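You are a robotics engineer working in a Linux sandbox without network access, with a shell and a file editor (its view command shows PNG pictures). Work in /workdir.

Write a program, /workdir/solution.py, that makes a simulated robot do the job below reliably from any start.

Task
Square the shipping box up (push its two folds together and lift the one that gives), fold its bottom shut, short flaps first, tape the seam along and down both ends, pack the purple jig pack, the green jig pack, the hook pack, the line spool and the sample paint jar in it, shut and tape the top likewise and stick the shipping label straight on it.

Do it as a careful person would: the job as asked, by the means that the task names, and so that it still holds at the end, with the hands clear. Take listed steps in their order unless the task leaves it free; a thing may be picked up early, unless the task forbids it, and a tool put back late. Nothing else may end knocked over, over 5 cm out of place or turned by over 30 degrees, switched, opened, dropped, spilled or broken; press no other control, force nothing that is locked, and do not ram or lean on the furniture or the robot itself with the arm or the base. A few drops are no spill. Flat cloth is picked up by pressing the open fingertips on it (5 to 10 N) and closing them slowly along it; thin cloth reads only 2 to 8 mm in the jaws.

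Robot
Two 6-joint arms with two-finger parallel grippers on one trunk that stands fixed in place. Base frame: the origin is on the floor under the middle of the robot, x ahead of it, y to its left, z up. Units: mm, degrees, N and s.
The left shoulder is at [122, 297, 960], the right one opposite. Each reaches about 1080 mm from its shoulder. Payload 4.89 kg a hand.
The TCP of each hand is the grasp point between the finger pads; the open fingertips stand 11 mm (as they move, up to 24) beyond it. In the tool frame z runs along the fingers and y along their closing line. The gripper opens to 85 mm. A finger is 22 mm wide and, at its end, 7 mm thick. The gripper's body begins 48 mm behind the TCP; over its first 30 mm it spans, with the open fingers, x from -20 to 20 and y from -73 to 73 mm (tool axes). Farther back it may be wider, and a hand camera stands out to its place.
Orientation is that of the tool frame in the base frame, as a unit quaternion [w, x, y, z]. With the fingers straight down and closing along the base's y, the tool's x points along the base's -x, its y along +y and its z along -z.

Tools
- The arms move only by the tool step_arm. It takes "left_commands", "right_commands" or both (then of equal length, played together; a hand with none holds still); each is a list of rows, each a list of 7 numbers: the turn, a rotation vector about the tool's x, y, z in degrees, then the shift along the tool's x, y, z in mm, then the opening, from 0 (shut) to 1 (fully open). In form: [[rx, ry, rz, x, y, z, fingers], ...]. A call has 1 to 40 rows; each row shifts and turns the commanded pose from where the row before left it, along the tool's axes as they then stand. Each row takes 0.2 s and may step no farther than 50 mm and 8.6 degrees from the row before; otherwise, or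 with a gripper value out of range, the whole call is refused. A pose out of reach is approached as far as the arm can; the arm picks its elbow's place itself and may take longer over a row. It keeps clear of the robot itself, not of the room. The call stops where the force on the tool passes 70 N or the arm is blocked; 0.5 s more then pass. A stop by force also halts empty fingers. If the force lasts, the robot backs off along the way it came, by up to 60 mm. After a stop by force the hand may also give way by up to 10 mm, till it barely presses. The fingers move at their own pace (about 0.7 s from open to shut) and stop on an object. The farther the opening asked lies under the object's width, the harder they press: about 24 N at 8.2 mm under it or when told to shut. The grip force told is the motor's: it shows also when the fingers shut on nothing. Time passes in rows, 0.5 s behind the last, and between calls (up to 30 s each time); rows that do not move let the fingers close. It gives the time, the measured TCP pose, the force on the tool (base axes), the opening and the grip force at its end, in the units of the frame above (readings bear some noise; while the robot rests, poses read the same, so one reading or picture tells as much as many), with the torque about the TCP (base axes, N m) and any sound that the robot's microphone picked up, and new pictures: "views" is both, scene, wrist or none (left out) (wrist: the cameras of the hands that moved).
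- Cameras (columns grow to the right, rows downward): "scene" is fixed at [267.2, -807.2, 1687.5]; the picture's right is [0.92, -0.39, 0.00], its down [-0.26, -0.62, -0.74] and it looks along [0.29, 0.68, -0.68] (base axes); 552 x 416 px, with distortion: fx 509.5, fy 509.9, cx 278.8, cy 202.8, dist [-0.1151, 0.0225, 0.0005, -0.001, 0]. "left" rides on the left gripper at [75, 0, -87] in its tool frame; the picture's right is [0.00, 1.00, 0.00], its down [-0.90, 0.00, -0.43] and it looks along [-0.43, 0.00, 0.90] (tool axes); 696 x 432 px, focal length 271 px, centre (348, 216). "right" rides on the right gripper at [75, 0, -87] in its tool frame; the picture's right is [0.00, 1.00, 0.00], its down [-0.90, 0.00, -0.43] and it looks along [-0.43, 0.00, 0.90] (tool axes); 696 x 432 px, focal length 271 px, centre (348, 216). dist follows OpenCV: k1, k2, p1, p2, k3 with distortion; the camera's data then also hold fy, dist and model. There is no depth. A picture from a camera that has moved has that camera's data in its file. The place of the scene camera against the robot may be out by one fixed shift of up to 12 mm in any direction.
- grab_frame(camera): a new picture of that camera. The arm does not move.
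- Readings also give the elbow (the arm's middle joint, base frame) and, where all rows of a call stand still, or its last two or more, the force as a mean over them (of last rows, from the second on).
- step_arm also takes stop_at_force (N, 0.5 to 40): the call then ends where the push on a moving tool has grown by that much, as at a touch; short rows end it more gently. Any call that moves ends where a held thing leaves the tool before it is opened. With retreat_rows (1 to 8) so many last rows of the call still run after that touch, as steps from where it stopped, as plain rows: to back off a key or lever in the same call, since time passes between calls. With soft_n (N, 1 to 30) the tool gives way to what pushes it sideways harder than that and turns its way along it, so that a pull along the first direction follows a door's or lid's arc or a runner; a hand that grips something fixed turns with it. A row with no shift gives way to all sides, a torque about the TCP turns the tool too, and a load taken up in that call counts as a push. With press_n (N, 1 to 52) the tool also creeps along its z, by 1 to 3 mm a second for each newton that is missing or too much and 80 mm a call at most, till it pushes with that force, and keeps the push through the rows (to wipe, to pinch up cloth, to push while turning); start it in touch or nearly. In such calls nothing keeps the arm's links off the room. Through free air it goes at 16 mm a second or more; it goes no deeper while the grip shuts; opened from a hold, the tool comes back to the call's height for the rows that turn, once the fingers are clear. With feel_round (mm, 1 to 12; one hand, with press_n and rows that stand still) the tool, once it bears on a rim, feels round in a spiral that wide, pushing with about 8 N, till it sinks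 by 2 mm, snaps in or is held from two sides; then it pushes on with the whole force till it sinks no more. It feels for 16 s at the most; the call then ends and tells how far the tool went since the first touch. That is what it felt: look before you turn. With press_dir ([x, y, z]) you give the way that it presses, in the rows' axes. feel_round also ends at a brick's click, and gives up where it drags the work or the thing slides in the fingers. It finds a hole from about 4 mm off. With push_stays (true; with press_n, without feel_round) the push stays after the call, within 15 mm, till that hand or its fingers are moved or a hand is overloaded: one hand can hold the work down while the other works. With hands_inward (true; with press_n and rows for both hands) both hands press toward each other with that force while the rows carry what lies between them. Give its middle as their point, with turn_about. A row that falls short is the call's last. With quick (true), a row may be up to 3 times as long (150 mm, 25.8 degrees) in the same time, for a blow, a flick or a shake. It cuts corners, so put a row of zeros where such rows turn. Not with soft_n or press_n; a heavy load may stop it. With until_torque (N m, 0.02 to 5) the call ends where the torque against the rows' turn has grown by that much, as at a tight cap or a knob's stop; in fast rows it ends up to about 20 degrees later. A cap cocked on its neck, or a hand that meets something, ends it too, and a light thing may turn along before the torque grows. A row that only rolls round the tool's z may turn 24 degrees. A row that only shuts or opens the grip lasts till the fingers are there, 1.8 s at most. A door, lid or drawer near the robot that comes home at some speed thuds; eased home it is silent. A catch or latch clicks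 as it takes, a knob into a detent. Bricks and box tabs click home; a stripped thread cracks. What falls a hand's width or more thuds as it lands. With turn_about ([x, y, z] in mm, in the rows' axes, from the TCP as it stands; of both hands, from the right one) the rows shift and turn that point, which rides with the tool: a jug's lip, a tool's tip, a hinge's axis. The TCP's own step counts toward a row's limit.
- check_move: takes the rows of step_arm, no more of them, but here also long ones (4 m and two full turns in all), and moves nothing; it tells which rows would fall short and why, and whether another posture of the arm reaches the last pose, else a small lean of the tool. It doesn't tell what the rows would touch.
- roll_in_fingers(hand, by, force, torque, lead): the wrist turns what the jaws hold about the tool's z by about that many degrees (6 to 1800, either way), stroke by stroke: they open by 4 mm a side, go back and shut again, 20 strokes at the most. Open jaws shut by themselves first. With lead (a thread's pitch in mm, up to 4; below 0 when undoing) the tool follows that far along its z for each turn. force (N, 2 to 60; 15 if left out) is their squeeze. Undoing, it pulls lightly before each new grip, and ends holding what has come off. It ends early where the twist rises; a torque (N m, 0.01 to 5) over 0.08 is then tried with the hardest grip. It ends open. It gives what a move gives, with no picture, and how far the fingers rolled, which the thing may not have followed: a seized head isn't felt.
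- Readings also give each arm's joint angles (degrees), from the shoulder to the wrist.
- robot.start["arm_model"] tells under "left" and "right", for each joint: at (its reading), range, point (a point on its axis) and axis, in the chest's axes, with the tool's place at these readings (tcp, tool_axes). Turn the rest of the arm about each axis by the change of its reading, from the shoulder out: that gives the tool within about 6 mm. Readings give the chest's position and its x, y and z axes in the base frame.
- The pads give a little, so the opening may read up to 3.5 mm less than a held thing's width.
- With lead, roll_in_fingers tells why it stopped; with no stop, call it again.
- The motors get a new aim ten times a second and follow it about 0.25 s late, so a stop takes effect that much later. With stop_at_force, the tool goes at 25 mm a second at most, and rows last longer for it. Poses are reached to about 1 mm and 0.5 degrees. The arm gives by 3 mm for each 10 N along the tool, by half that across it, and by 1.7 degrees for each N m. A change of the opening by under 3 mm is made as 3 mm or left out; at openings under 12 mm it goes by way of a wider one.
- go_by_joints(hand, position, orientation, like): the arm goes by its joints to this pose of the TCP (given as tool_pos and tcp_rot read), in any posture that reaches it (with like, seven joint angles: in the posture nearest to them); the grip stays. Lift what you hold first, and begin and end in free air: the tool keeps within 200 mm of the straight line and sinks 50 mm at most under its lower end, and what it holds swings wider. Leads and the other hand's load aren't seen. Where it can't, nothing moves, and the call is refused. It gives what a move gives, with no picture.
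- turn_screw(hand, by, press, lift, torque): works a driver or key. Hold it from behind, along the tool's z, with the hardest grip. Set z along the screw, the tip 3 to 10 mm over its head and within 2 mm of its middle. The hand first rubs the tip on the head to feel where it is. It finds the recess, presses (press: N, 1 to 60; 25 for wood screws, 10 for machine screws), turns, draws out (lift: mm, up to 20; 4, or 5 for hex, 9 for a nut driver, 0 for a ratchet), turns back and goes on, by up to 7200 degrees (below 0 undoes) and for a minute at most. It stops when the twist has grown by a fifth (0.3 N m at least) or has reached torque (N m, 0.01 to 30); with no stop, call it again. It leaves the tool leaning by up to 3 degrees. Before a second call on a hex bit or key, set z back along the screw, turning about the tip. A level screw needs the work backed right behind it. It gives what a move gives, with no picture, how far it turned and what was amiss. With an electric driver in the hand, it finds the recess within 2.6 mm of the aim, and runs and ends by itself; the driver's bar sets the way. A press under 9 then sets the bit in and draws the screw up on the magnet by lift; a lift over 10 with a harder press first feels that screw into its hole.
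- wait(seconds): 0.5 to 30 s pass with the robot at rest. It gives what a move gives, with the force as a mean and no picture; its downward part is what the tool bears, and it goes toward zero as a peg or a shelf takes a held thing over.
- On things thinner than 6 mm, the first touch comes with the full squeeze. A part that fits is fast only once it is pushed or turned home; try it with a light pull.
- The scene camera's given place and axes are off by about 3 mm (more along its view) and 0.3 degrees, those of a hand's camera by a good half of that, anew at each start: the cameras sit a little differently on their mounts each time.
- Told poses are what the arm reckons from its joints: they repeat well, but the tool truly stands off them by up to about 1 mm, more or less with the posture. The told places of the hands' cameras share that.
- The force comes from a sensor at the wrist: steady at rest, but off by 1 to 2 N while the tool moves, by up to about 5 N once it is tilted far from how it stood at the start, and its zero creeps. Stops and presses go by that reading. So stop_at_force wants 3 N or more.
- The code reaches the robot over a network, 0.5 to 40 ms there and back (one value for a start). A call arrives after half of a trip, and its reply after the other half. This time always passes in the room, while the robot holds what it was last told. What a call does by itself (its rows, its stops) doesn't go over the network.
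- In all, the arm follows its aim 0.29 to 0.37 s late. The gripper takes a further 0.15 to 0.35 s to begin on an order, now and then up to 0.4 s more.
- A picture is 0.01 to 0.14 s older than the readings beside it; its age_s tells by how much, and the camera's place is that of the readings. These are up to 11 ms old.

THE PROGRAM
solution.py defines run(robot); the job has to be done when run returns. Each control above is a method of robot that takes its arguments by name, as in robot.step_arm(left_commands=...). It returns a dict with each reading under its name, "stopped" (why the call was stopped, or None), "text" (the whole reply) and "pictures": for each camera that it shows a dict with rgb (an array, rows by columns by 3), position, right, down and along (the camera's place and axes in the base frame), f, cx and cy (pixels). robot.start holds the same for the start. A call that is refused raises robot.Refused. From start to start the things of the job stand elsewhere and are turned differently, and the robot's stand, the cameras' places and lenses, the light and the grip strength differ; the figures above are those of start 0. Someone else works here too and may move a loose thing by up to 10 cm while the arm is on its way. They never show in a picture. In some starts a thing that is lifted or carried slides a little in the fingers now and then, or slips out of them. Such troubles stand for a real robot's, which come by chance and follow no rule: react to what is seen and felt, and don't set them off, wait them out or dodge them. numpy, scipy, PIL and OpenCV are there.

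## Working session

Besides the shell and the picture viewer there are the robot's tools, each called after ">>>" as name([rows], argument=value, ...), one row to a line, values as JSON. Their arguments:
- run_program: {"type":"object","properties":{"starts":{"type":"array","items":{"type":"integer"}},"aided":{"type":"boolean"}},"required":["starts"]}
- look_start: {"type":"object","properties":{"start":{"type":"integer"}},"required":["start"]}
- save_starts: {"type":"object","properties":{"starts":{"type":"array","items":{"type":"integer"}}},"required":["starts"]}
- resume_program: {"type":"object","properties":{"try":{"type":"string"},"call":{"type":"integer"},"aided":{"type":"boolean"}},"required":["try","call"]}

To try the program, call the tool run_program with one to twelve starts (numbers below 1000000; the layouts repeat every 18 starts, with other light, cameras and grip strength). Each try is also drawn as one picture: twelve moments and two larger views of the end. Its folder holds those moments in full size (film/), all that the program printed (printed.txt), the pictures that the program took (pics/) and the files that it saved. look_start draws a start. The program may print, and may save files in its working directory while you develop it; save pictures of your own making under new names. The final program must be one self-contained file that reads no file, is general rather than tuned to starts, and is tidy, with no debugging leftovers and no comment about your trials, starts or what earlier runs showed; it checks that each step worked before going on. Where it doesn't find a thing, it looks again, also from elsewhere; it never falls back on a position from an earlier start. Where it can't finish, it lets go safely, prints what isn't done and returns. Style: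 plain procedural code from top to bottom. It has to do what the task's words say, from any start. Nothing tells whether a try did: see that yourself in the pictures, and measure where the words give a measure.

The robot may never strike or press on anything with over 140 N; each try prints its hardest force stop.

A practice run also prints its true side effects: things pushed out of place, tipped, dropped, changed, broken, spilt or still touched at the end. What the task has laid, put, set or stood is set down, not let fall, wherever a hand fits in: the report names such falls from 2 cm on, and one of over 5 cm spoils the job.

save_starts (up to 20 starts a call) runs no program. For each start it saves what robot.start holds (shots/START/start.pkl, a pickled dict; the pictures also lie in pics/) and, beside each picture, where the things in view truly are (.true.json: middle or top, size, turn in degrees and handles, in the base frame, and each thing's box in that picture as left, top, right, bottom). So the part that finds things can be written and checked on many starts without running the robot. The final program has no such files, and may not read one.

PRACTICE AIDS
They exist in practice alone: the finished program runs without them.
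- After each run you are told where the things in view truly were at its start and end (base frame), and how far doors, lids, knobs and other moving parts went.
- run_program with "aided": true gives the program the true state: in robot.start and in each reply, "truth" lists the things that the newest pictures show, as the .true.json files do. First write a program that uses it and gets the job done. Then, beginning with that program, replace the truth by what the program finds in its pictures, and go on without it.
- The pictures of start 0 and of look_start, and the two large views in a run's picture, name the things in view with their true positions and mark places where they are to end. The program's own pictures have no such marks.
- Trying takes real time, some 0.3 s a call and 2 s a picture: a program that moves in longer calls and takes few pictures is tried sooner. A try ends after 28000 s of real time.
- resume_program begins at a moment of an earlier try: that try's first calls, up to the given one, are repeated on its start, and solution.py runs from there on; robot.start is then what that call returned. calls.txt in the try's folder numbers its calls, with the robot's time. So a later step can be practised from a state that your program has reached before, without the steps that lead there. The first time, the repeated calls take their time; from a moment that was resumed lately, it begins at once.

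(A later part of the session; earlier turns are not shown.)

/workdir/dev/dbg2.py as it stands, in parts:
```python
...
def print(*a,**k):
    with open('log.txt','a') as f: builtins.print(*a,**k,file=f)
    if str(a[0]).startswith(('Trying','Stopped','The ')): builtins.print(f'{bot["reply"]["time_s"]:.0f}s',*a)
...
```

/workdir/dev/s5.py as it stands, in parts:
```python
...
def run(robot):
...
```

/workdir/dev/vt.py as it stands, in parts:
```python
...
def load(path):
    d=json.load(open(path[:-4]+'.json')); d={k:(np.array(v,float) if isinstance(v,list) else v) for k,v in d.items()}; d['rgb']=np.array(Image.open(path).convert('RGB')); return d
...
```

>>> run_program(starts=[724,725,726,727,728,729,730,731,732,733,734,735], aided=false)

```text
start 724: the program ran to its end; ended at 815 s after 369 calls; force stops 0; side effects: none; picture: runs/082_start724/film.png
truly, at the start (base frame, mm): shipping box middle [824.0, 240.0, 742.0], turned -90.0 degrees; jig pack middle [725.0, 532.0, 754.0], turned 137.0 degrees; shipping box inside top [784.0, 240.0, 833.0], turned -90.0 degrees; jig pack middle [724.0, 402.0, 754.0], turned 179.0 degrees; hook pack middle [753.0, -89.0, 752.0], turned -1.0 degrees; line spool middle [705.0, -285.0, 752.0], turned -69.0 degrees; sample paint jar middle [864.0, 626.0, 767.0], turned 83.0 degrees; shipping label middle [840.0, 456.0, 815.0], turned -86.0 degrees; label feeder middle [858.0, 457.0, 777.0], turned -86.0 degrees; shipping box back bottom flap middle [733.0, 60.0, 752.0], turned to 0.0 degrees (shut 90.0, open 0.0); shipping box right bottom flap middle [737.0, 30.0, 745.0], turned to -0.0 degrees (shut 90.0, open 0.0); shipping box left bottom flap middle [736.0, 270.0, 749.0], turned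 to 0.0 degrees (shut 90.0, open 0.0); shipping box front bottom flap middle [733.0, 240.0, 742.0], turned to 0.0 degrees (shut 90.0, open 0.0); shipping box left wall middle [824.0, 270.0, 749.0], turned to 2.0 degrees (shut 90.0, open 0.0); shipping box back wall middle [824.0, 60.0, 752.0], turned to 178.0 degrees (shut 90.0, open 0.0); shipping box right wall middle [824.0, 30.0, 745.0], turned to 2.0 degrees (shut 90.0, open 0.0)
truly, at the end (base frame, mm): shipping box middle [729.0, 30.0, 787.0], turned 168.0 degrees; shipping label middle [731.0, 82.0, 835.0], turned -102.0 degrees; label feeder middle [858.0, 457.0, 777.0], turned -86.0 degrees; shipping box front top flap middle [738.0, 75.0, 833.0], turned to 90.1 degrees (shut 90.0, open 0.0); shipping box back wall middle [761.0, 211.0, 787.0], turned to 92.1 degrees (shut 90.0, open 0.0); shipping box back top flap middle [751.0, 167.0, 833.0], turned to 90.1 degrees (shut 90.0, open 0.0); shipping box right top flap middle [671.0, 138.0, 829.0], turned to 89.9 degrees (shut 90.0, open 0.0)
truly, parts that move: shipping box back bottom flap turns from 90 (shut) to 0 (open) degrees: 0 at the start, -0.3 to 90.3 on the way, 90 at the end; shipping box right bottom flap turns from 90 (shut) to 0 (open) degrees: -0 at the start, -0.7 to 133 on the way, 89.7 at the end; shipping box left bottom flap turns from 90 (shut) to 0 (open) degrees: 0 at the start, -0.2 to 135.4 on the way, 89.7 at the end; shipping box front bottom flap turns from 90 (shut) to 0 (open) degrees: 0 at the start, -1.4 to 90.3 on the way, 90 at the end; shipping box left wall turns from 90 (shut) to 0 (open) degrees: 2 at the start, 2 to 133.1 on the way, 87.9 at the end; shipping box back wall turns from 90 (shut) to 0 (open) degrees: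 178 at the start, 46.9 to 178 on the way, 92.1 at the end; shipping box right wall turns from 90 (shut) to 0 (open) degrees: 2 at the start, 2 to 133.1 on the way, 87.9 at the end; shipping box left top flap turns from 90 (shut) to 0 (open) degrees: 0 at the start, 0 to 90.3 on the way, 89.9 at the end
Trying again, as the left hand missed the green jig pack.
The box is packed, taped and labelled.

start 725: the program ran to its end; ended at 837 s after 377 calls; force stops 0; side effects: none; picture: runs/082_start725/film.png
truly, at the start (base frame, mm): shipping box middle [824.0, 240.0, 742.0], turned -90.0 degrees; jig pack middle [734.0, 662.0, 754.0], turned 172.0 degrees; shipping box inside top [784.0, 240.0, 833.0], turned -90.0 degrees; jig pack middle [759.0, 507.0, 754.0], turned 137.0 degrees; hook pack middle [727.0, -113.0, 752.0], turned -96.0 degrees; line spool middle [724.0, -282.0, 752.0], turned 149.0 degrees; sample paint jar middle [842.0, 650.0, 767.0], turned 112.0 degrees; shipping label middle [933.0, 466.0, 815.0], turned -112.0 degrees; shipping box left bottom flap middle [737.0, 270.0, 749.0], turned to 0.0 degrees (shut 90.0, open 0.0); shipping box back bottom flap middle [733.0, 60.0, 752.0], turned to 0.0 degrees (shut 90.0, open 0.0); shipping box front bottom flap middle [733.0, 240.0, 742.0], turned to 0.0 degrees (shut 90.0, open 0.0); shipping box left wall middle [824.0, 270.0, 749.0], turned to 2.0 degrees (shut 90.0, open 0.0); shipping box back wall middle [824.0, 60.0, 752.0], turned to 178.0 degrees (shut 90.0, open 0.0); label feeder middle [950.0, 459.0, 777.0], turned -112.0 degrees
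truly, at the end (base frame, mm): shipping box middle [733.0, 30.0, 787.0], turned 168.0 degrees; shipping label middle [735.0, 79.0, 835.0], turned -103.0 degrees; shipping box front top flap middle [743.0, 74.0, 833.0], turned to 90.2 degrees (shut 90.0, open 0.0); shipping box right top flap middle [676.0, 138.0, 829.0], turned to 89.9 degrees (shut 90.0, open 0.0); shipping box back wall middle [766.0, 210.0, 787.0], turned to 92.0 degrees (shut 90.0, open 0.0); shipping box back top flap middle [756.0, 166.0, 833.0], turned to 90.1 degrees (shut 90.0, open 0.0)
truly, parts that move: shipping box left bottom flap turns from 90 (shut) to 0 (open) degrees: 0 at the start, -0.3 to 136 on the way, 89.7 at the end; shipping box back bottom flap turns from 90 (shut) to 0 (open) degrees: 0 at the start, -0.3 to 90.3 on the way, 90 at the end; shipping box front bottom flap turns from 90 (shut) to 0 (open) degrees: 0 at the start, -4 to 90.3 on the way, 90 at the end; shipping box left wall turns from 90 (shut) to 0 (open) degrees: 2 at the start, 2 to 133.3 on the way, 88 at the end; shipping box back wall turns from 90 (shut) to 0 (open) degrees: 178 at the start, 46.7 to 178 on the way, 92 at the end; shipping box left top flap turns from 90 (shut) to 0 (open) degrees: 0 at the start, 0 to 90.4 on the way, 89.9 at the end; shipping box front top flap turns from 90 (shut) to 0 (open) degrees: 0 at the start, -0.2 to 90.3 on the way, 90.2 at the end; shipping box back top flap turns from 90 (shut) to 0 (open) degrees: 0 at the start, -0.6 to 90.3 on the way, 90.1 at the end
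Trying again, as the line spool slipped out of the right hand.
The box is packed, taped and labelled.

start 726: the program ran to its end; ended at 824 s after 355 calls; force stops 0; side effects: none; picture: runs/082_start726/film.png
truly, at the start (base frame, mm): jig pack middle [761.0, 519.0, 754.0], turned 166.0 degrees; shipping box inside top [734.0, 290.0, 833.0], turned -90.0 degrees; jig pack middle [736.0, 642.0, 754.0], turned 42.0 degrees; hook pack middle [687.0, -49.0, 752.0], turned 62.0 degrees; line spool middle [697.0, -269.0, 752.0], turned -88.0 degrees; sample paint jar middle [641.0, 705.0, 767.0], turned 82.0 degrees; shipping label middle [922.0, 509.0, 815.0], turned -93.0 degrees; shipping box back bottom flap middle [683.0, 110.0, 752.0], turned to 0.0 degrees (shut 90.0, open 0.0); shipping box right bottom flap middle [687.0, 80.0, 745.0], turned to -0.0 degrees (shut 90.0, open 0.0); shipping box back wall middle [774.0, 110.0, 752.0], turned to 178.0 degrees (shut 90.0, open 0.0); shipping box front bottom flap middle [683.0, 290.0, 742.0], turned to 0.0 degrees (shut 90.0, open 0.0); shipping box left bottom flap middle [687.0, 320.0, 749.0], turned to 0.0 degrees (shut 90.0, open 0.0)
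truly, at the end (base frame, mm): shipping box middle [732.0, 32.0, 787.0], turned 168.0 degrees; shipping label middle [735.0, 82.0, 835.0], turned -102.0 degrees; shipping box front top flap middle [741.0, 76.0, 833.0], turned to 90.1 degrees (shut 90.0, open 0.0); shipping box back wall middle [764.0, 213.0, 787.0], turned to 92.0 degrees (shut 90.0, open 0.0); shipping box back top flap middle [755.0, 168.0, 833.0], turned to 90.1 degrees (shut 90.0, open 0.0); shipping box right top flap middle [674.0, 140.0, 829.0], turned to 89.9 degrees (shut 90.0, open 0.0)
truly, parts that move: shipping box back bottom flap turns from 90 (shut) to 0 (open) degrees: 0 at the start, -0.4 to 90.3 on the way, 90 at the end; shipping box right bottom flap turns from 90 (shut) to 0 (open) degrees: -0 at the start, -0.3 to 133.6 on the way, 89.7 at the end; shipping box back wall turns from 90 (shut) to 0 (open) degrees: 178 at the start, 46.9 to 178 on the way, 92 at the end; shipping box front bottom flap turns from 90 (shut) to 0 (open) degrees: 0 at the start, -3.4 to 90.3 on the way, 90 at the end; shipping box left bottom flap turns from 90 (shut) to 0 (open) degrees: 0 at the start, -1.2 to 134.3 on the way, 89.7 at the end; shipping box left wall turns from 90 (shut) to 0 (open) degrees: 2 at the start, 2 to 133.1 on the way, 88 at the end; shipping box left top flap turns from 90 (shut) to 0 (open) degrees: 0 at the start, 0 to 90 on the way, 89.9 at the end; shipping box front top flap turns from 90 (shut) to 0 (open) degrees: 0 at the start, 0 to 90.3 on the way, 90.1 at the end
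The box is packed, taped and labelled.

start 727: the program ran to its end; ended at 785 s after 353 calls; force stops 0; side effects: none; picture: runs/082_start727/film.png
truly, at the start (base frame, mm): shipping box middle [824.0, 240.0, 742.0], turned -90.0 degrees; jig pack middle [775.0, 557.0, 754.0], turned 19.0 degrees; shipping box inside top [784.0, 240.0, 833.0], turned -90.0 degrees; jig pack middle [775.0, 453.0, 754.0], turned -9.0 degrees; hook pack middle [734.0, -102.0, 752.0], turned -10.0 degrees; line spool middle [711.0, -179.0, 752.0], turned -164.0 degrees; sample paint jar middle [853.0, 691.0, 767.0], turned -116.0 degrees; shipping label middle [915.0, 456.0, 815.0], turned -91.0 degrees; shipping box back bottom flap middle [733.0, 60.0, 752.0], turned to 0.0 degrees (shut 90.0, open 0.0); shipping box right bottom flap middle [737.0, 30.0, 745.0], turned to -0.0 degrees (shut 90.0, open 0.0); shipping box back wall middle [824.0, 60.0, 752.0], turned to 178.0 degrees (shut 90.0, open 0.0); shipping box left bottom flap middle [737.0, 270.0, 749.0], turned to 0.0 degrees (shut 90.0, open 0.0)
truly, at the end (base frame, mm): shipping box middle [732.0, 31.0, 787.0], turned 169.0 degrees; shipping label middle [734.0, 81.0, 835.0], turned -101.0 degrees; shipping box front top flap middle [741.0, 76.0, 833.0], turned to 90.1 degrees (shut 90.0, open 0.0); shipping box back wall middle [761.0, 212.0, 787.0], turned to 92.0 degrees (shut 90.0, open 0.0); shipping box back top flap middle [753.0, 167.0, 833.0], turned to 90.1 degrees (shut 90.0, open 0.0); shipping box right top flap middle [672.0, 138.0, 829.0], turned to 89.9 degrees (shut 90.0, open 0.0)
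truly, parts that move: shipping box back bottom flap turns from 90 (shut) to 0 (open) degrees: 0 at the start, -0.3 to 90.3 on the way, 90 at the end; shipping box right bottom flap turns from 90 (shut) to 0 (open) degrees: -0 at the start, -0 to 92.2 on the way, 89.7 at the end; shipping box back wall turns from 90 (shut) to 0 (open) degrees: 178 at the start, 46.8 to 178 on the way, 92 at the end; shipping box left bottom flap turns from 90 (shut) to 0 (open) degrees: 0 at the start, -0.8 to 135.9 on the way, 89.7 at the end; shipping box left wall turns from 90 (shut) to 0 (open) degrees: 2 at the start, 2 to 133.2 on the way, 88 at the end; shipping box front bottom flap turns from 90 (shut) to 0 (open) degrees: 0 at the start, -3.4 to 90.3 on the way, 90 at the end; shipping box left top flap turns from 90 (shut) to 0 (open) degrees: 0 at the start, 0 to 90.6 on the way, 89.9 at the end; shipping box front top flap turns from 90 (shut) to 0 (open) degrees: 0 at the start, 0 to 90.3 on the way, 90.1 at the end
The box is packed, taped and labelled.

start 728: the program ran to its end; ended at 876 s after 406 calls; force stops 0; side effects: none; picture: runs/082_start728/film.png
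truly, at the start (base frame, mm): jig pack middle [693.0, 551.0, 754.0], turned -12.0 degrees; shipping box inside top [734.0, 290.0, 833.0], turned -90.0 degrees; jig pack middle [692.0, 723.0, 754.0], turned 58.0 degrees; hook pack middle [731.0, -158.0, 752.0], turned -164.0 degrees; line spool middle [715.0, -263.0, 752.0], turned 29.0 degrees; sample paint jar middle [823.0, 647.0, 767.0], turned 0.0 degrees; shipping label middle [907.0, 512.0, 815.0], turned -107.0 degrees; shipping box right bottom flap middle [687.0, 80.0, 745.0], turned to -0.0 degrees (shut 90.0, open 0.0); shipping box back bottom flap middle [683.0, 110.0, 752.0], turned to 0.0 degrees (shut 90.0, open 0.0); shipping box back wall middle [774.0, 110.0, 752.0], turned to 178.0 degrees (shut 90.0, open 0.0); shipping box left bottom flap middle [687.0, 320.0, 749.0], turned to 0.0 degrees (shut 90.0, open 0.0); shipping box back top flap middle [865.0, 110.0, 752.0], turned to 0.0 degrees (shut 90.0, open 0.0); shipping box front bottom flap middle [683.0, 290.0, 742.0], turned to 0.0 degrees (shut 90.0, open 0.0)
truly, at the end (base frame, mm): shipping box middle [731.0, 33.0, 787.0], turned 167.0 degrees; shipping label middle [734.0, 82.0, 835.0], turned -103.0 degrees; shipping box front top flap middle [741.0, 77.0, 833.0], turned to 90.1 degrees (shut 90.0, open 0.0); shipping box back wall middle [765.0, 213.0, 787.0], turned to 92.0 degrees (shut 90.0, open 0.0); shipping box back top flap middle [755.0, 168.0, 833.0], turned to 90.1 degrees (shut 90.0, open 0.0); shipping box right top flap middle [674.0, 141.0, 829.0], turned to 89.9 degrees (shut 90.0, open 0.0); label feeder middle [924.0, 507.0, 777.0], turned -107.0 degrees
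truly, parts that move: shipping box right bottom flap turns from 90 (shut) to 0 (open) degrees: -0 at the start, -0.6 to 133.1 on the way, 89.7 at the end; shipping box back bottom flap turns from 90 (shut) to 0 (open) degrees: 0 at the start, -0.5 to 90.3 on the way, 90 at the end; shipping box back wall turns from 90 (shut) to 0 (open) degrees: 178 at the start, 46.6 to 178 on the way, 92 at the end; shipping box left bottom flap turns from 90 (shut) to 0 (open) degrees: 0 at the start, -0.9 to 136.1 on the way, 89.7 at the end; shipping box back top flap turns from 90 (shut) to 0 (open) degrees: 0 at the start, -1 to 90.3 on the way, 90.1 at the end; shipping box front bottom flap turns from 90 (shut) to 0 (open) degrees: 0 at the start, -3.5 to 90.3 on the way, 90 at the end; shipping box left wall turns from 90 (shut) to 0 (open) degrees: 2 at the start, 2 to 133.4 on the way, 88 at the end; shipping box left top flap turns from 90 (shut) to 0 (open) degrees: 0 at the start, 0 to 91.7 on the way, 89.9 at the end
Trying again, as the hook pack slipped out of the right hand.
Trying again, as the right hand missed the line spool.
Trying again, as the sample paint jar slipped out of the left hand.
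The box is packed, taped and labelled.

start 729: the program ran to its end; ended at 807 s after 358 calls; force stops 0; side effects: none; picture: runs/082_start729/film.png
truly, at the start (base frame, mm): shipping box middle [774.0, 340.0, 742.0], turned -90.0 degrees; jig pack middle [726.0, 594.0, 754.0], turned 167.0 degrees; shipping box inside top [734.0, 340.0, 833.0], turned -90.0 degrees; jig pack middle [787.0, 502.0, 754.0], turned -14.0 degrees; hook pack middle [711.0, -78.0, 752.0], turned 62.0 degrees; line spool middle [716.0, -212.0, 752.0], turned 111.0 degrees; sample paint jar middle [804.0, 697.0, 767.0], turned 66.0 degrees; shipping label middle [912.0, 580.0, 815.0], turned -84.0 degrees; shipping box right bottom flap middle [687.0, 130.0, 745.0], turned to -0.0 degrees (shut 90.0, open 0.0); shipping box back bottom flap middle [683.0, 160.0, 752.0], turned to 0.0 degrees (shut 90.0, open 0.0); shipping box back wall middle [774.0, 160.0, 752.0], turned to 178.0 degrees (shut 90.0, open 0.0); shipping box back top flap middle [865.0, 160.0, 752.0], turned to 0.0 degrees (shut 90.0, open 0.0)
truly, at the end (base frame, mm): shipping box middle [734.0, 31.0, 787.0], turned 168.0 degrees; shipping label middle [738.0, 79.0, 835.0], turned -102.0 degrees; shipping box front top flap middle [743.0, 76.0, 833.0], turned to 90.1 degrees (shut 90.0, open 0.0); shipping box back wall middle [765.0, 212.0, 787.0], turned to 92.0 degrees (shut 90.0, open 0.0); shipping box back top flap middle [756.0, 168.0, 833.0], turned to 90.1 degrees (shut 90.0, open 0.0); shipping box right top flap middle [675.0, 139.0, 829.0], turned to 89.9 degrees (shut 90.0, open 0.0)
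truly, parts that move: shipping box right bottom flap turns from 90 (shut) to 0 (open) degrees: -0 at the start, -0.2 to 134.9 on the way, 89.7 at the end; shipping box back bottom flap turns from 90 (shut) to 0 (open) degrees: 0 at the start, -0.6 to 90.3 on the way, 90 at the end; shipping box back wall turns from 90 (shut) to 0 (open) degrees: 178 at the start, 46.4 to 178 on the way, 92 at the end; shipping box back top flap turns from 90 (shut) to 0 (open) degrees: 0 at the start, -1.1 to 90.3 on the way, 90.1 at the end; shipping box left bottom flap turns from 90 (shut) to 0 (open) degrees: 0 at the start, -0.3 to 133 on the way, 89.7 at the end; shipping box left wall turns from 90 (shut) to 0 (open) degrees: 2 at the start, 2 to 133.6 on the way, 88 at the end; shipping box front bottom flap turns from 90 (shut) to 0 (open) degrees: 0 at the start, -3.6 to 90.3 on the way, 90 at the end; shipping box left top flap turns from 90 (shut) to 0 (open) degrees: 0 at the start, 0 to 90.3 on the way, 89.9 at the end
Trying again, as a fingertip came down on something.
The box is packed, taped and labelled.

start 730: the program ran to its end; ended at 810 s after 356 calls; force stops 0; side effects: none; picture: runs/082_start730/film.png
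truly, at the start (base frame, mm): shipping box middle [824.0, 240.0, 742.0], turned -90.0 degrees; jig pack middle [703.0, 550.0, 754.0], turned 163.0 degrees; shipping box inside top [784.0, 240.0, 833.0], turned -90.0 degrees; jig pack middle [729.0, 415.0, 754.0], turned -174.0 degrees; hook pack middle [792.0, -103.0, 752.0], turned 177.0 degrees; line spool middle [708.0, -309.0, 752.0], turned 118.0 degrees; sample paint jar middle [802.0, 652.0, 767.0], turned -165.0 degrees; shipping label middle [843.0, 487.0, 815.0], turned -84.0 degrees; shipping box back bottom flap middle [733.0, 60.0, 752.0], turned to 0.0 degrees (shut 90.0, open 0.0); shipping box right bottom flap middle [737.0, 30.0, 745.0], turned to -0.0 degrees (shut 90.0, open 0.0); shipping box back wall middle [824.0, 60.0, 752.0], turned to 178.0 degrees (shut 90.0, open 0.0); label feeder middle [861.0, 489.0, 777.0], turned -84.0 degrees; shipping box front bottom flap middle [733.0, 240.0, 742.0], turned to 0.0 degrees (shut 90.0, open 0.0); shipping box left bottom flap middle [737.0, 270.0, 749.0], turned to 0.0 degrees (shut 90.0, open 0.0); shipping box back top flap middle [915.0, 60.0, 752.0], turned to 0.0 degrees (shut 90.0, open 0.0)
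truly, at the end (base frame, mm): shipping box middle [732.0, 30.0, 787.0], turned 169.0 degrees; shipping label middle [732.0, 78.0, 835.0], turned -102.0 degrees; label feeder middle [861.0, 489.0, 777.0], turned -84.0 degrees; shipping box front top flap middle [741.0, 75.0, 833.0], turned to 90.1 degrees (shut 90.0, open 0.0); shipping box back wall middle [762.0, 211.0, 787.0], turned to 92.0 degrees (shut 90.0, open 0.0); shipping box back top flap middle [753.0, 167.0, 833.0], turned to 90.1 degrees (shut 90.0, open 0.0); shipping box right top flap middle [673.0, 137.0, 829.0], turned to 89.9 degrees (shut 90.0, open 0.0)
truly, parts that move: shipping box back bottom flap turns from 90 (shut) to 0 (open) degrees: 0 at the start, -0.1 to 90.3 on the way, 90 at the end; shipping box right bottom flap turns from 90 (shut) to 0 (open) degrees: -0 at the start, -0.3 to 132.4 on the way, 89.7 at the end; shipping box back wall turns from 90 (shut) to 0 (open) degrees: 178 at the start, 47 to 178 on the way, 92 at the end; shipping box front bottom flap turns from 90 (shut) to 0 (open) degrees: 0 at the start, -4.5 to 90.3 on the way, 90 at the end; shipping box left bottom flap turns from 90 (shut) to 0 (open) degrees: 0 at the start, -0.1 to 135.7 on the way, 89.7 at the end; shipping box back top flap turns from 90 (shut) to 0 (open) degrees: 0 at the start, -0.8 to 90.3 on the way, 90.1 at the end; shipping box left wall turns from 90 (shut) to 0 (open) degrees: 2 at the start, 2 to 133 on the way, 88 at the end; shipping box left top flap turns from 90 (shut) to 0 (open) degrees: 0 at the start, 0 to 90.5 on the way, 89.9 at the end
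The box is packed, taped and labelled.

start 731: the program ran to its end; ended at 880 s after 399 calls; force stops 0; side effects: none; picture: runs/082_start731/film.png
truly, at the start (base frame, mm): shipping box middle [824.0, 240.0, 742.0], turned -90.0 degrees; jig pack middle [789.0, 484.0, 754.0], turned 53.0 degrees; shipping box inside top [784.0, 240.0, 833.0], turned -90.0 degrees; jig pack middle [766.0, 649.0, 754.0], turned 62.0 degrees; hook pack middle [742.0, -149.0, 752.0], turned 101.0 degrees; line spool middle [739.0, -242.0, 752.0], turned 79.0 degrees; sample paint jar middle [690.0, 465.0, 767.0], turned 63.0 degrees; shipping label middle [905.0, 451.0, 815.0], turned -102.0 degrees; shipping box right bottom flap middle [737.0, 30.0, 745.0], turned to -0.0 degrees (shut 90.0, open 0.0); shipping box back bottom flap middle [733.0, 60.0, 752.0], turned to 0.0 degrees (shut 90.0, open 0.0); shipping box left bottom flap middle [737.0, 270.0, 749.0], turned to 0.0 degrees (shut 90.0, open 0.0); shipping box back wall middle [824.0, 60.0, 752.0], turned to 178.0 degrees (shut 90.0, open 0.0); shipping box front bottom flap middle [733.0, 240.0, 742.0], turned to 0.0 degrees (shut 90.0, open 0.0); label feeder middle [923.0, 448.0, 777.0], turned -102.0 degrees; shipping box left wall middle [824.0, 270.0, 749.0], turned to 2.0 degrees (shut 90.0, open 0.0)
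truly, at the end (base frame, mm): shipping box middle [736.0, 33.0, 787.0], turned 169.0 degrees; shipping label middle [738.0, 84.0, 835.0], turned -102.0 degrees; shipping box front top flap middle [745.0, 78.0, 833.0], turned to 90.1 degrees (shut 90.0, open 0.0); shipping box back wall middle [766.0, 214.0, 787.0], turned to 92.0 degrees (shut 90.0, open 0.0); shipping box back top flap middle [757.0, 170.0, 833.0], turned to 90.1 degrees (shut 90.0, open 0.0); shipping box right top flap middle [677.0, 140.0, 829.0], turned to 89.9 degrees (shut 90.0, open 0.0); label feeder middle [923.0, 448.0, 777.0], turned -102.0 degrees
truly, parts that move: shipping box right bottom flap turns from 90 (shut) to 0 (open) degrees: -0 at the start, -0.9 to 133 on the way, 89.7 at the end; shipping box back bottom flap turns from 90 (shut) to 0 (open) degrees: 0 at the start, 0 to 90.3 on the way, 90 at the end; shipping box left bottom flap turns from 90 (shut) to 0 (open) degrees: 0 at the start, -0.5 to 136.1 on the way, 89.7 at the end; shipping box back wall turns from 90 (shut) to 0 (open) degrees: 178 at the start, 47 to 178 on the way, 92 at the end; shipping box front bottom flap turns from 90 (shut) to 0 (open) degrees: 0 at the start, -3 to 90.3 on the way, 90 at the end; shipping box left wall turns from 90 (shut) to 0 (open) degrees: 2 at the start, 2 to 133 on the way, 88 at the end; shipping box left top flap turns from 90 (shut) to 0 (open) degrees: 0 at the start, 0 to 90.3 on the way, 89.9 at the end; shipping box front top flap turns from 90 (shut) to 0 (open) degrees: 0 at the start, 0 to 90.3 on the way, 90.1 at the end
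Trying again, as the line spool slipped out of the right hand.
The box is packed, taped and labelled.

start 732: the program ran to its end; ended at 792 s after 355 calls; force stops 0; side effects: none; picture: runs/082_start732/film.png
truly, at the start (base frame, mm): shipping box middle [824.0, 290.0, 742.0], turned -90.0 degrees; jig pack middle [781.0, 545.0, 754.0], turned 3.0 degrees; shipping box inside top [784.0, 290.0, 833.0], turned -90.0 degrees; jig pack middle [714.0, 460.0, 754.0], turned 1.0 degrees; hook pack middle [716.0, -120.0, 752.0], turned -93.0 degrees; line spool middle [756.0, -245.0, 752.0], turned 71.0 degrees; sample paint jar middle [787.0, 657.0, 767.0], turned -110.0 degrees; shipping label middle [942.0, 517.0, 815.0], turned -76.0 degrees; shipping box right bottom flap middle [737.0, 80.0, 745.0], turned to -0.0 degrees (shut 90.0, open 0.0); shipping box back bottom flap middle [733.0, 110.0, 752.0], turned to 0.0 degrees (shut 90.0, open 0.0); shipping box back wall middle [824.0, 110.0, 752.0], turned to 178.0 degrees (shut 90.0, open 0.0); shipping box back top flap middle [915.0, 110.0, 752.0], turned to 0.0 degrees (shut 90.0, open 0.0); shipping box front bottom flap middle [733.0, 290.0, 742.0], turned to 0.0 degrees (shut 90.0, open 0.0); shipping box left bottom flap middle [737.0, 320.0, 749.0], turned to 0.0 degrees (shut 90.0, open 0.0)
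truly, at the end (base frame, mm): shipping box middle [732.0, 32.0, 787.0], turned 167.0 degrees; shipping label middle [735.0, 84.0, 835.0], turned -103.0 degrees; shipping box front top flap middle [741.0, 77.0, 833.0], turned to 90.1 degrees (shut 90.0, open 0.0); shipping box back top flap middle [755.0, 168.0, 833.0], turned to 90.1 degrees (shut 90.0, open 0.0); shipping box back wall middle [765.0, 213.0, 787.0], turned to 92.0 degrees (shut 90.0, open 0.0); shipping box right top flap middle [674.0, 141.0, 829.0], turned to 89.9 degrees (shut 90.0, open 0.0)
truly, parts that move: shipping box right bottom flap turns from 90 (shut) to 0 (open) degrees: -0 at the start, -0 to 134.4 on the way, 89.7 at the end; shipping box back bottom flap turns from 90 (shut) to 0 (open) degrees: 0 at the start, 0 to 90.3 on the way, 90 at the end; shipping box back wall turns from 90 (shut) to 0 (open) degrees: 178 at the start, 46.5 to 178 on the way, 92 at the end; shipping box back top flap turns from 90 (shut) to 0 (open) degrees: 0 at the start, -0.4 to 90.3 on the way, 90.1 at the end; shipping box front bottom flap turns from 90 (shut) to 0 (open) degrees: 0 at the start, -3.7 to 90.3 on the way, 90 at the end; shipping box left bottom flap turns from 90 (shut) to 0 (open) degrees: 0 at the start, -0.4 to 133.7 on the way, 89.7 at the end; shipping box left wall turns from 90 (shut) to 0 (open) degrees: 2 at the start, 2 to 133.5 on the way, 88 at the end; shipping box left top flap turns from 90 (shut) to 0 (open) degrees: 0 at the start, 0 to 90 on the way, 89.9 at the end
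The box is packed, taped and labelled.

start 733: the program ran to its end; ended at 917 s after 415 calls; force stops 0; side effects: none; picture: runs/082_start733/film.png
truly, at the start (base frame, mm): shipping box middle [824.0, 290.0, 742.0], turned -90.0 degrees; jig pack middle [816.0, 696.0, 754.0], turned -100.0 degrees; shipping box inside top [784.0, 290.0, 833.0], turned -90.0 degrees; jig pack middle [722.0, 465.0, 754.0], turned -5.0 degrees; hook pack middle [795.0, -138.0, 752.0], turned -8.0 degrees; line spool middle [832.0, -261.0, 752.0], turned -46.0 degrees; sample paint jar middle [705.0, 679.0, 767.0], turned -98.0 degrees; shipping label middle [875.0, 513.0, 815.0], turned -97.0 degrees; shipping box back bottom flap middle [733.0, 110.0, 752.0], turned to 0.0 degrees (shut 90.0, open 0.0); shipping box right bottom flap middle [737.0, 80.0, 745.0], turned to -0.0 degrees (shut 90.0, open 0.0); shipping box right wall middle [824.0, 80.0, 745.0], turned to 2.0 degrees (shut 90.0, open 0.0); shipping box back wall middle [824.0, 110.0, 752.0], turned to 178.0 degrees (shut 90.0, open 0.0); shipping box front bottom flap middle [733.0, 290.0, 742.0], turned to 0.0 degrees (shut 90.0, open 0.0); shipping box left bottom flap middle [737.0, 320.0, 749.0], turned to 0.0 degrees (shut 90.0, open 0.0); label feeder middle [893.0, 511.0, 777.0], turned -97.0 degrees; shipping box right top flap middle [911.0, 80.0, 745.0], turned to -0.0 degrees (shut 90.0, open 0.0)
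truly, at the end (base frame, mm): shipping box middle [732.0, 32.0, 787.0], turned 169.0 degrees; shipping label middle [735.0, 80.0, 835.0], turned -101.0 degrees; shipping box front top flap middle [741.0, 76.0, 833.0], turned to 90.1 degrees (shut 90.0, open 0.0); label feeder middle [893.0, 511.0, 777.0], turned -97.0 degrees; shipping box back wall middle [762.0, 213.0, 787.0], turned to 92.1 degrees (shut 90.0, open 0.0); shipping box back top flap middle [753.0, 168.0, 833.0], turned to 90.1 degrees (shut 90.0, open 0.0); shipping box right top flap middle [672.0, 138.0, 829.0], turned to 89.9 degrees (shut 90.0, open 0.0)
truly, parts that move: shipping box back bottom flap turns from 90 (shut) to 0 (open) degrees: 0 at the start, -0.3 to 90.3 on the way, 90 at the end; shipping box right bottom flap turns from 90 (shut) to 0 (open) degrees: -0 at the start, -0.3 to 133.9 on the way, 89.7 at the end; shipping box right wall turns from 90 (shut) to 0 (open) degrees: 2 at the start, 2 to 133.5 on the way, 87.9 at the end; shipping box back wall turns from 90 (shut) to 0 (open) degrees: 178 at the start, 46.5 to 178 on the way, 92.1 at the end; shipping box front bottom flap turns from 90 (shut) to 0 (open) degrees: 0 at the start, -3.9 to 90.3 on the way, 90 at the end; shipping box left bottom flap turns from 90 (shut) to 0 (open) degrees: 0 at the start, -0.6 to 134.7 on the way, 89.7 at the end; shipping box right top flap turns from 90 (shut) to 0 (open) degrees: -0 at the start, -0 to 90 on the way, 89.9 at the end; shipping box left wall turns from 90 (shut) to 0 (open) degrees: 2 at the start, 2 to 133.5 on the way, 87.9 at the end
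Trying again, as the green jig pack slipped out of the left hand.
Trying again, as the left hand found nothing to press on.
Trying again, as the hook pack slipped out of the right hand.
The box is packed, taped and labelled.

start 734: the program ran to its end; ended at 864 s after 380 calls; force stops 0; side effects: none; picture: runs/082_start734/film.png
truly, at the start (base frame, mm): shipping box middle [834.0, 238.0, 742.0], turned -94.0 degrees; jig pack middle [836.0, 537.0, 754.0], turned 85.0 degrees; shipping box inside top [794.0, 240.0, 833.0], turned -94.0 degrees; jig pack middle [800.0, 428.0, 754.0], turned 18.0 degrees; hook pack middle [734.0, -153.0, 752.0], turned -145.0 degrees; line spool middle [686.0, -281.0, 752.0], turned -53.0 degrees; sample paint jar middle [698.0, 686.0, 767.0], turned 52.0 degrees; shipping label middle [954.0, 487.0, 815.0], turned -79.0 degrees; shipping box back bottom flap middle [731.0, 64.0, 752.0], turned to 0.0 degrees (shut 90.0, open 0.0); shipping box left bottom flap middle [749.0, 273.0, 749.0], turned to 0.0 degrees (shut 90.0, open 0.0); shipping box front bottom flap middle [743.0, 244.0, 742.0], turned to 0.0 degrees (shut 90.0, open 0.0); shipping box back wall middle [822.0, 58.0, 752.0], turned to 178.0 degrees (shut 90.0, open 0.0); shipping box left wall middle [836.0, 268.0, 749.0], turned to 2.0 degrees (shut 90.0, open 0.0)
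truly, at the end (base frame, mm): shipping box middle [734.0, 31.0, 787.0], turned 169.0 degrees; shipping label middle [736.0, 82.0, 835.0], turned -100.0 degrees; shipping box front top flap middle [742.0, 76.0, 833.0], turned to 90.1 degrees (shut 90.0, open 0.0); shipping box back wall middle [761.0, 213.0, 787.0], turned to 92.1 degrees (shut 90.0, open 0.0); shipping box back top flap middle [753.0, 168.0, 833.0], turned to 90.1 degrees (shut 90.0, open 0.0); shipping box right top flap middle [673.0, 137.0, 829.0], turned to 89.9 degrees (shut 90.0, open 0.0)
truly, parts that move: shipping box back bottom flap turns from 90 (shut) to 0 (open) degrees: 0 at the start, -0.1 to 90.3 on the way, 90 at the end; shipping box left bottom flap turns from 90 (shut) to 0 (open) degrees: 0 at the start, -0.4 to 136.1 on the way, 89.7 at the end; shipping box front bottom flap turns from 90 (shut) to 0 (open) degrees: 0 at the start, -4.2 to 90.3 on the way, 90 at the end; shipping box back wall turns from 90 (shut) to 0 (open) degrees: 178 at the start, 46.9 to 178 on the way, 92.1 at the end; shipping box left wall turns from 90 (shut) to 0 (open) degrees: 2 at the start, 2 to 133.1 on the way, 87.9 at the end; shipping box left top flap turns from 90 (shut) to 0 (open) degrees: 0 at the start, 0 to 90.2 on the way, 89.9 at the end; shipping box back top flap turns from 90 (shut) to 0 (open) degrees: 0 at the start, -0.3 to 90.3 on the way, 90.1 at the end; shipping box front top flap turns from 90 (shut) to 0 (open) degrees: 0 at the start, -0.6 to 90.3 on the way, 90.1 at the end
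The box is packed, taped and labelled.

start 735: the program ran to its end; ended at 848 s after 380 calls; force stops 0; side effects: none; picture: runs/082_start735/film.png
truly, at the start (base frame, mm): jig pack middle [814.0, 663.0, 754.0], turned 130.0 degrees; shipping box inside top [734.0, 240.0, 833.0], turned -90.0 degrees; jig pack middle [762.0, 518.0, 754.0], turned -29.0 degrees; hook pack middle [683.0, -123.0, 752.0], turned 14.0 degrees; line spool middle [722.0, -227.0, 752.0], turned 152.0 degrees; sample paint jar middle [676.0, 637.0, 767.0], turned -134.0 degrees; shipping label middle [898.0, 456.0, 815.0], turned -100.0 degrees; shipping box back bottom flap middle [683.0, 60.0, 752.0], turned to 0.0 degrees (shut 90.0, open 0.0); shipping box back wall middle [774.0, 60.0, 752.0], turned to 178.0 degrees (shut 90.0, open 0.0); shipping box left bottom flap middle [687.0, 270.0, 749.0], turned to 0.0 degrees (shut 90.0, open 0.0); shipping box front bottom flap middle [683.0, 240.0, 742.0], turned to 0.0 degrees (shut 90.0, open 0.0); shipping box back top flap middle [865.0, 60.0, 752.0], turned to 0.0 degrees (shut 90.0, open 0.0); shipping box left wall middle [774.0, 270.0, 749.0], turned to 2.0 degrees (shut 90.0, open 0.0)
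truly, at the end (base frame, mm): shipping box middle [729.0, 30.0, 787.0], turned 167.0 degrees; shipping label middle [735.0, 79.0, 835.0], turned -103.0 degrees; shipping box front top flap middle [739.0, 75.0, 833.0], turned to 90.1 degrees (shut 90.0, open 0.0); label feeder middle [915.0, 453.0, 777.0], turned -100.0 degrees; shipping box back wall middle [764.0, 211.0, 787.0], turned to 92.0 degrees (shut 90.0, open 0.0); shipping box back top flap middle [754.0, 166.0, 833.0], turned to 90.1 degrees (shut 90.0, open 0.0); shipping box right top flap middle [672.0, 138.0, 829.0], turned to 89.9 degrees (shut 90.0, open 0.0)
truly, parts that move: shipping box back bottom flap turns from 90 (shut) to 0 (open) degrees: 0 at the start, -0.4 to 90.3 on the way, 90 at the end; shipping box back wall turns from 90 (shut) to 0 (open) degrees: 178 at the start, 47.6 to 178 on the way, 92 at the end; shipping box left bottom flap turns from 90 (shut) to 0 (open) degrees: 0 at the start, -0.4 to 135.4 on the way, 89.7 at the end; shipping box front bottom flap turns from 90 (shut) to 0 (open) degrees: 0 at the start, -4.2 to 90.3 on the way, 90 at the end; shipping box back top flap turns from 90 (shut) to 0 (open) degrees: 0 at the start, -2.2 to 90.3 on the way, 90.1 at the end; shipping box left wall turns from 90 (shut) to 0 (open) degrees: 2 at the start, 2 to 132.4 on the way, 88 at the end; shipping box left top flap turns from 90 (shut) to 0 (open) degrees: 0 at the start, 0 to 90.7 on the way, 89.9 at the end; shipping box front top flap turns from 90 (shut) to 0 (open) degrees: 0 at the start, -0.7 to 90.3 on the way, 90.1 at the end
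Trying again, as the right hand found nothing to press on.
The box is packed, taped and labelled.
```

```bash
cd /workdir && md5sum solution.py && ls runs/082_start724 runs/082_start724/film && ls runs/082_start724/pics | wc -l && ls runs/082_start724/pics | grep png | tr '\n' ' '; cat dev/mont.py; cat runs/082_start728/printed.txt
```

```text
84e80069301fc9383b771f312b1c06b9  solution.py
runs/082_start724:
calls.txt
film
film.png
pics
printed.txt
solution.py

runs/082_start724/film:
00_0s.png
01_23s.png
02_76s.png
03_98s.png
04_146s.png
05_193s.png
06_271s.png
07_335s.png
08_465s.png
09_573s.png
10_758s.png
11_815s.png
112
000_left.png 000_right.png 000_scene.png 003_left.png 006_left.png 060_left.png 069_left.png 090_right.png 092_right.png 097_right.png 099_right.png 100_left.png 103_right.png 137_right.png 142_right.png 146_left.png 148_left.png 150_left.png 172_left.png 174_left.png 177_left.png 182_left.png 196_left.png 200_left.png 204_left.png 214_left.png 217_left.png 220_left.png 225_left.png 239_left.png 242_right.png 246_right.png 259_right.png 263_right.png 267_right.png 280_right.png 283_left.png 287_left.png 300_left.png 303_left.png 324_right.png 326_right.png 330_right.png 332_right.png 333_left.png 336_right.png 364_right.png 369_right.png 373_left.png 375_left.png 377_left.png 379_left.png 381_left.png 383_left.png 388_left.png 418_left.png import sys,numpy as np
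from PIL import Image, ImageDraw
# usage: mont.py out cols scale files...   (file may have :x0,y0,x1,y1 crop; suffix :r rotates 180)
out=sys.argv[1];cols=int(sys.argv[2]);sc=float(sys.argv[3]);ims=[]
for f in sys.argv[4:]:
    import glob; parts=f.split(":"); 
    if not glob.glob(parts[0]): print("missing",f); continue
    parts[0]=sorted(glob.glob(parts[0]))[-1]; im=Image.open(parts[0]).convert('RGB')
    for p in parts[1:]:
        if p=='r': im=im.rotate(180)
        else: im=im.crop(tuple(int(v) for v in p.split(',')))
    im=im.resize((int(im.width*sc),int(im.height*sc)),Image.LANCZOS)
    ImageDraw.Draw(im).text((3,3),parts[0].split('/')[-1],fill=(255,255,0))
    ims.append(im)
W=max(i.width for i in ims);H=max(i.height for i in ims);rows=(len(ims)+cols-1)//cols
o=Image.new('RGB',(W*cols,H*rows))
for k,i in enumerate(ims): o.paste(i,(k%cols*W,k//cols*H))
o.save(out)
Trying again, as the hook pack slipped out of the right hand.
Trying again, as the right hand missed the line spool.
Trying again, as the sample paint jar slipped out of the left hand.
The box is packed, taped and labelled.
```

View /workdir/runs/082_start728/film.png

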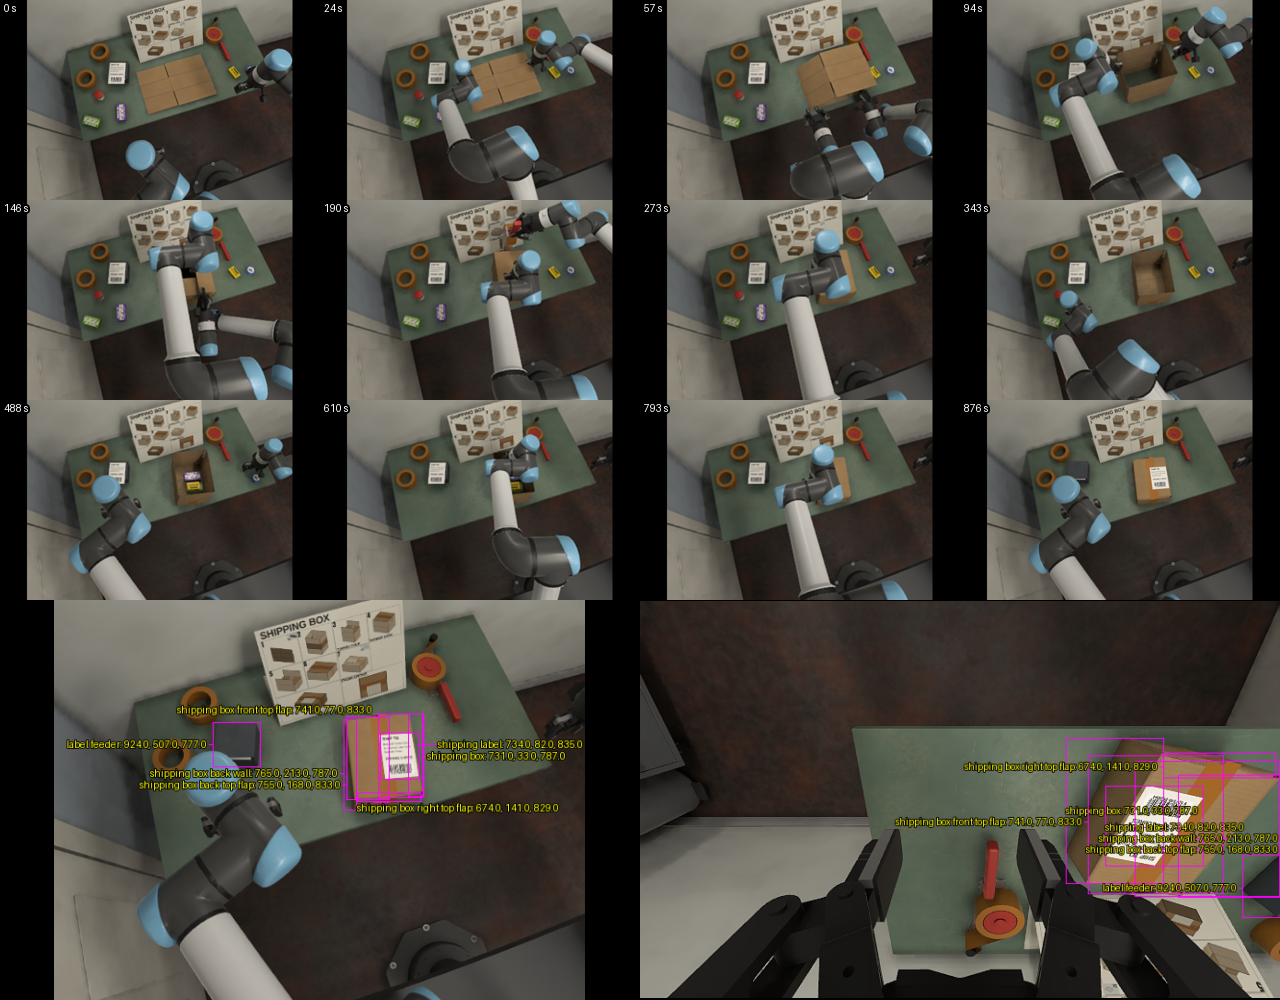

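```bash
cd /workdir && cat > /tmp/pick.py <<'E'
import glob,json,os,sys,subprocess
import numpy as np
out={'content':[], 'farb':[], 'fart':[], 'nearb':[], 'neart':[], 'label':[]}
for k in range(724,736):
    d=f'runs/082_start{k}/pics'
    L=sorted(glob.glob(d+'/*_left.png'))
    info=[]
    for f in L:
        j=json.load(open(f[:-4]+'.json'))
        if k==724 and f==L[3]: print(j.keys())
        info.append((f,np.array(j['position']),np.array(j['right']),np.array(j['along'])))
    # far-end views: the camera's right axis is turned by ~150 degrees
    far=[i for i,(f,p,r,a) in enumerate(info) if r[1]<-0.6 and p[0]>880 and abs(p[1]-110)<90]
    print(k,[(os.path.basename(info[i][0]),info[i][1].round().tolist()) for i in far])
    out['farb'].append(info[far[0]][0]); out['nearb'].append(info[far[0]-1][0])
    out['fart'].append(info[far[-1]][0]); out['neart'].append(info[far[-1]-1][0])
    out['label'].append(L[-1])
    out['content'].append(info[far[-1]-4][0])
json.dump(out,open('/tmp/pick.json','w'))
E
python /tmp/pick.py
```

```text
dict_keys(['position', 'right', 'down', 'along', 'f', 'cx', 'cy', 'age_s'])
724 [('150_left.png', [915.0, 130.0, 1091.0]), ('377_left.png', [921.0, 119.0, 1003.0])]
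725 [('155_left.png', [924.0, 136.0, 1092.0]), ('382_left.png', [926.0, 120.0, 1003.0])]
726 [('155_left.png', [925.0, 130.0, 1092.0]), ('363_left.png', [926.0, 124.0, 1002.0])]
727 [('151_left.png', [916.0, 126.0, 1091.0]), ('359_left.png', [921.0, 122.0, 1002.0])]
728 [('151_left.png', [926.0, 132.0, 1091.0]), ('414_left.png', [927.0, 120.0, 1002.0])]
729 [('159_left.png', [922.0, 127.0, 1091.0]), ('364_left.png', [927.0, 122.0, 1002.0])]
730 [('153_left.png', [914.0, 122.0, 1091.0]), ('362_left.png', [919.0, 121.0, 1003.0])]
731 [('159_left.png', [928.0, 134.0, 1092.0]), ('408_left.png', [927.0, 127.0, 1002.0])]
732 [('153_left.png', [921.0, 128.0, 1091.0]), ('359_left.png', [925.0, 122.0, 1003.0])]
733 [('146_left.png', [916.0, 129.0, 1092.0]), ('423_left.png', [921.0, 124.0, 1003.0])]
734 [('148_left.png', [916.0, 127.0, 1091.0]), ('389_left.png', [922.0, 127.0, 1002.0])]
735 [('152_left.png', [916.0, 122.0, 1092.0]), ('388_left.png', [925.0, 116.0, 1002.0])]
```

```bash
cd /workdir && python - <<'E'
import json,subprocess
o=json.load(open('/tmp/pick.json'))
for k,v in o.items():
    subprocess.run(['python','dev/mont.py',f'/tmp/chk_{k}.png','4','0.55']+v,check=True)
print(o['content'])
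E
```

```text
['runs/082_start724/pics/303_left.png', 'runs/082_start725/pics/305_left.png', 'runs/082_start726/pics/286_left.png', 'runs/082_start727/pics/285_left.png', 'runs/082_start728/pics/341_left.png', 'runs/082_start729/pics/291_left.png', 'runs/082_start730/pics/286_left.png', 'runs/082_start731/pics/328_left.png', 'runs/082_start732/pics/286_left.png', 'runs/082_start733/pics/349_left.png', 'runs/082_start734/pics/312_left.png', 'runs/082_start735/pics/316_left.png']
```

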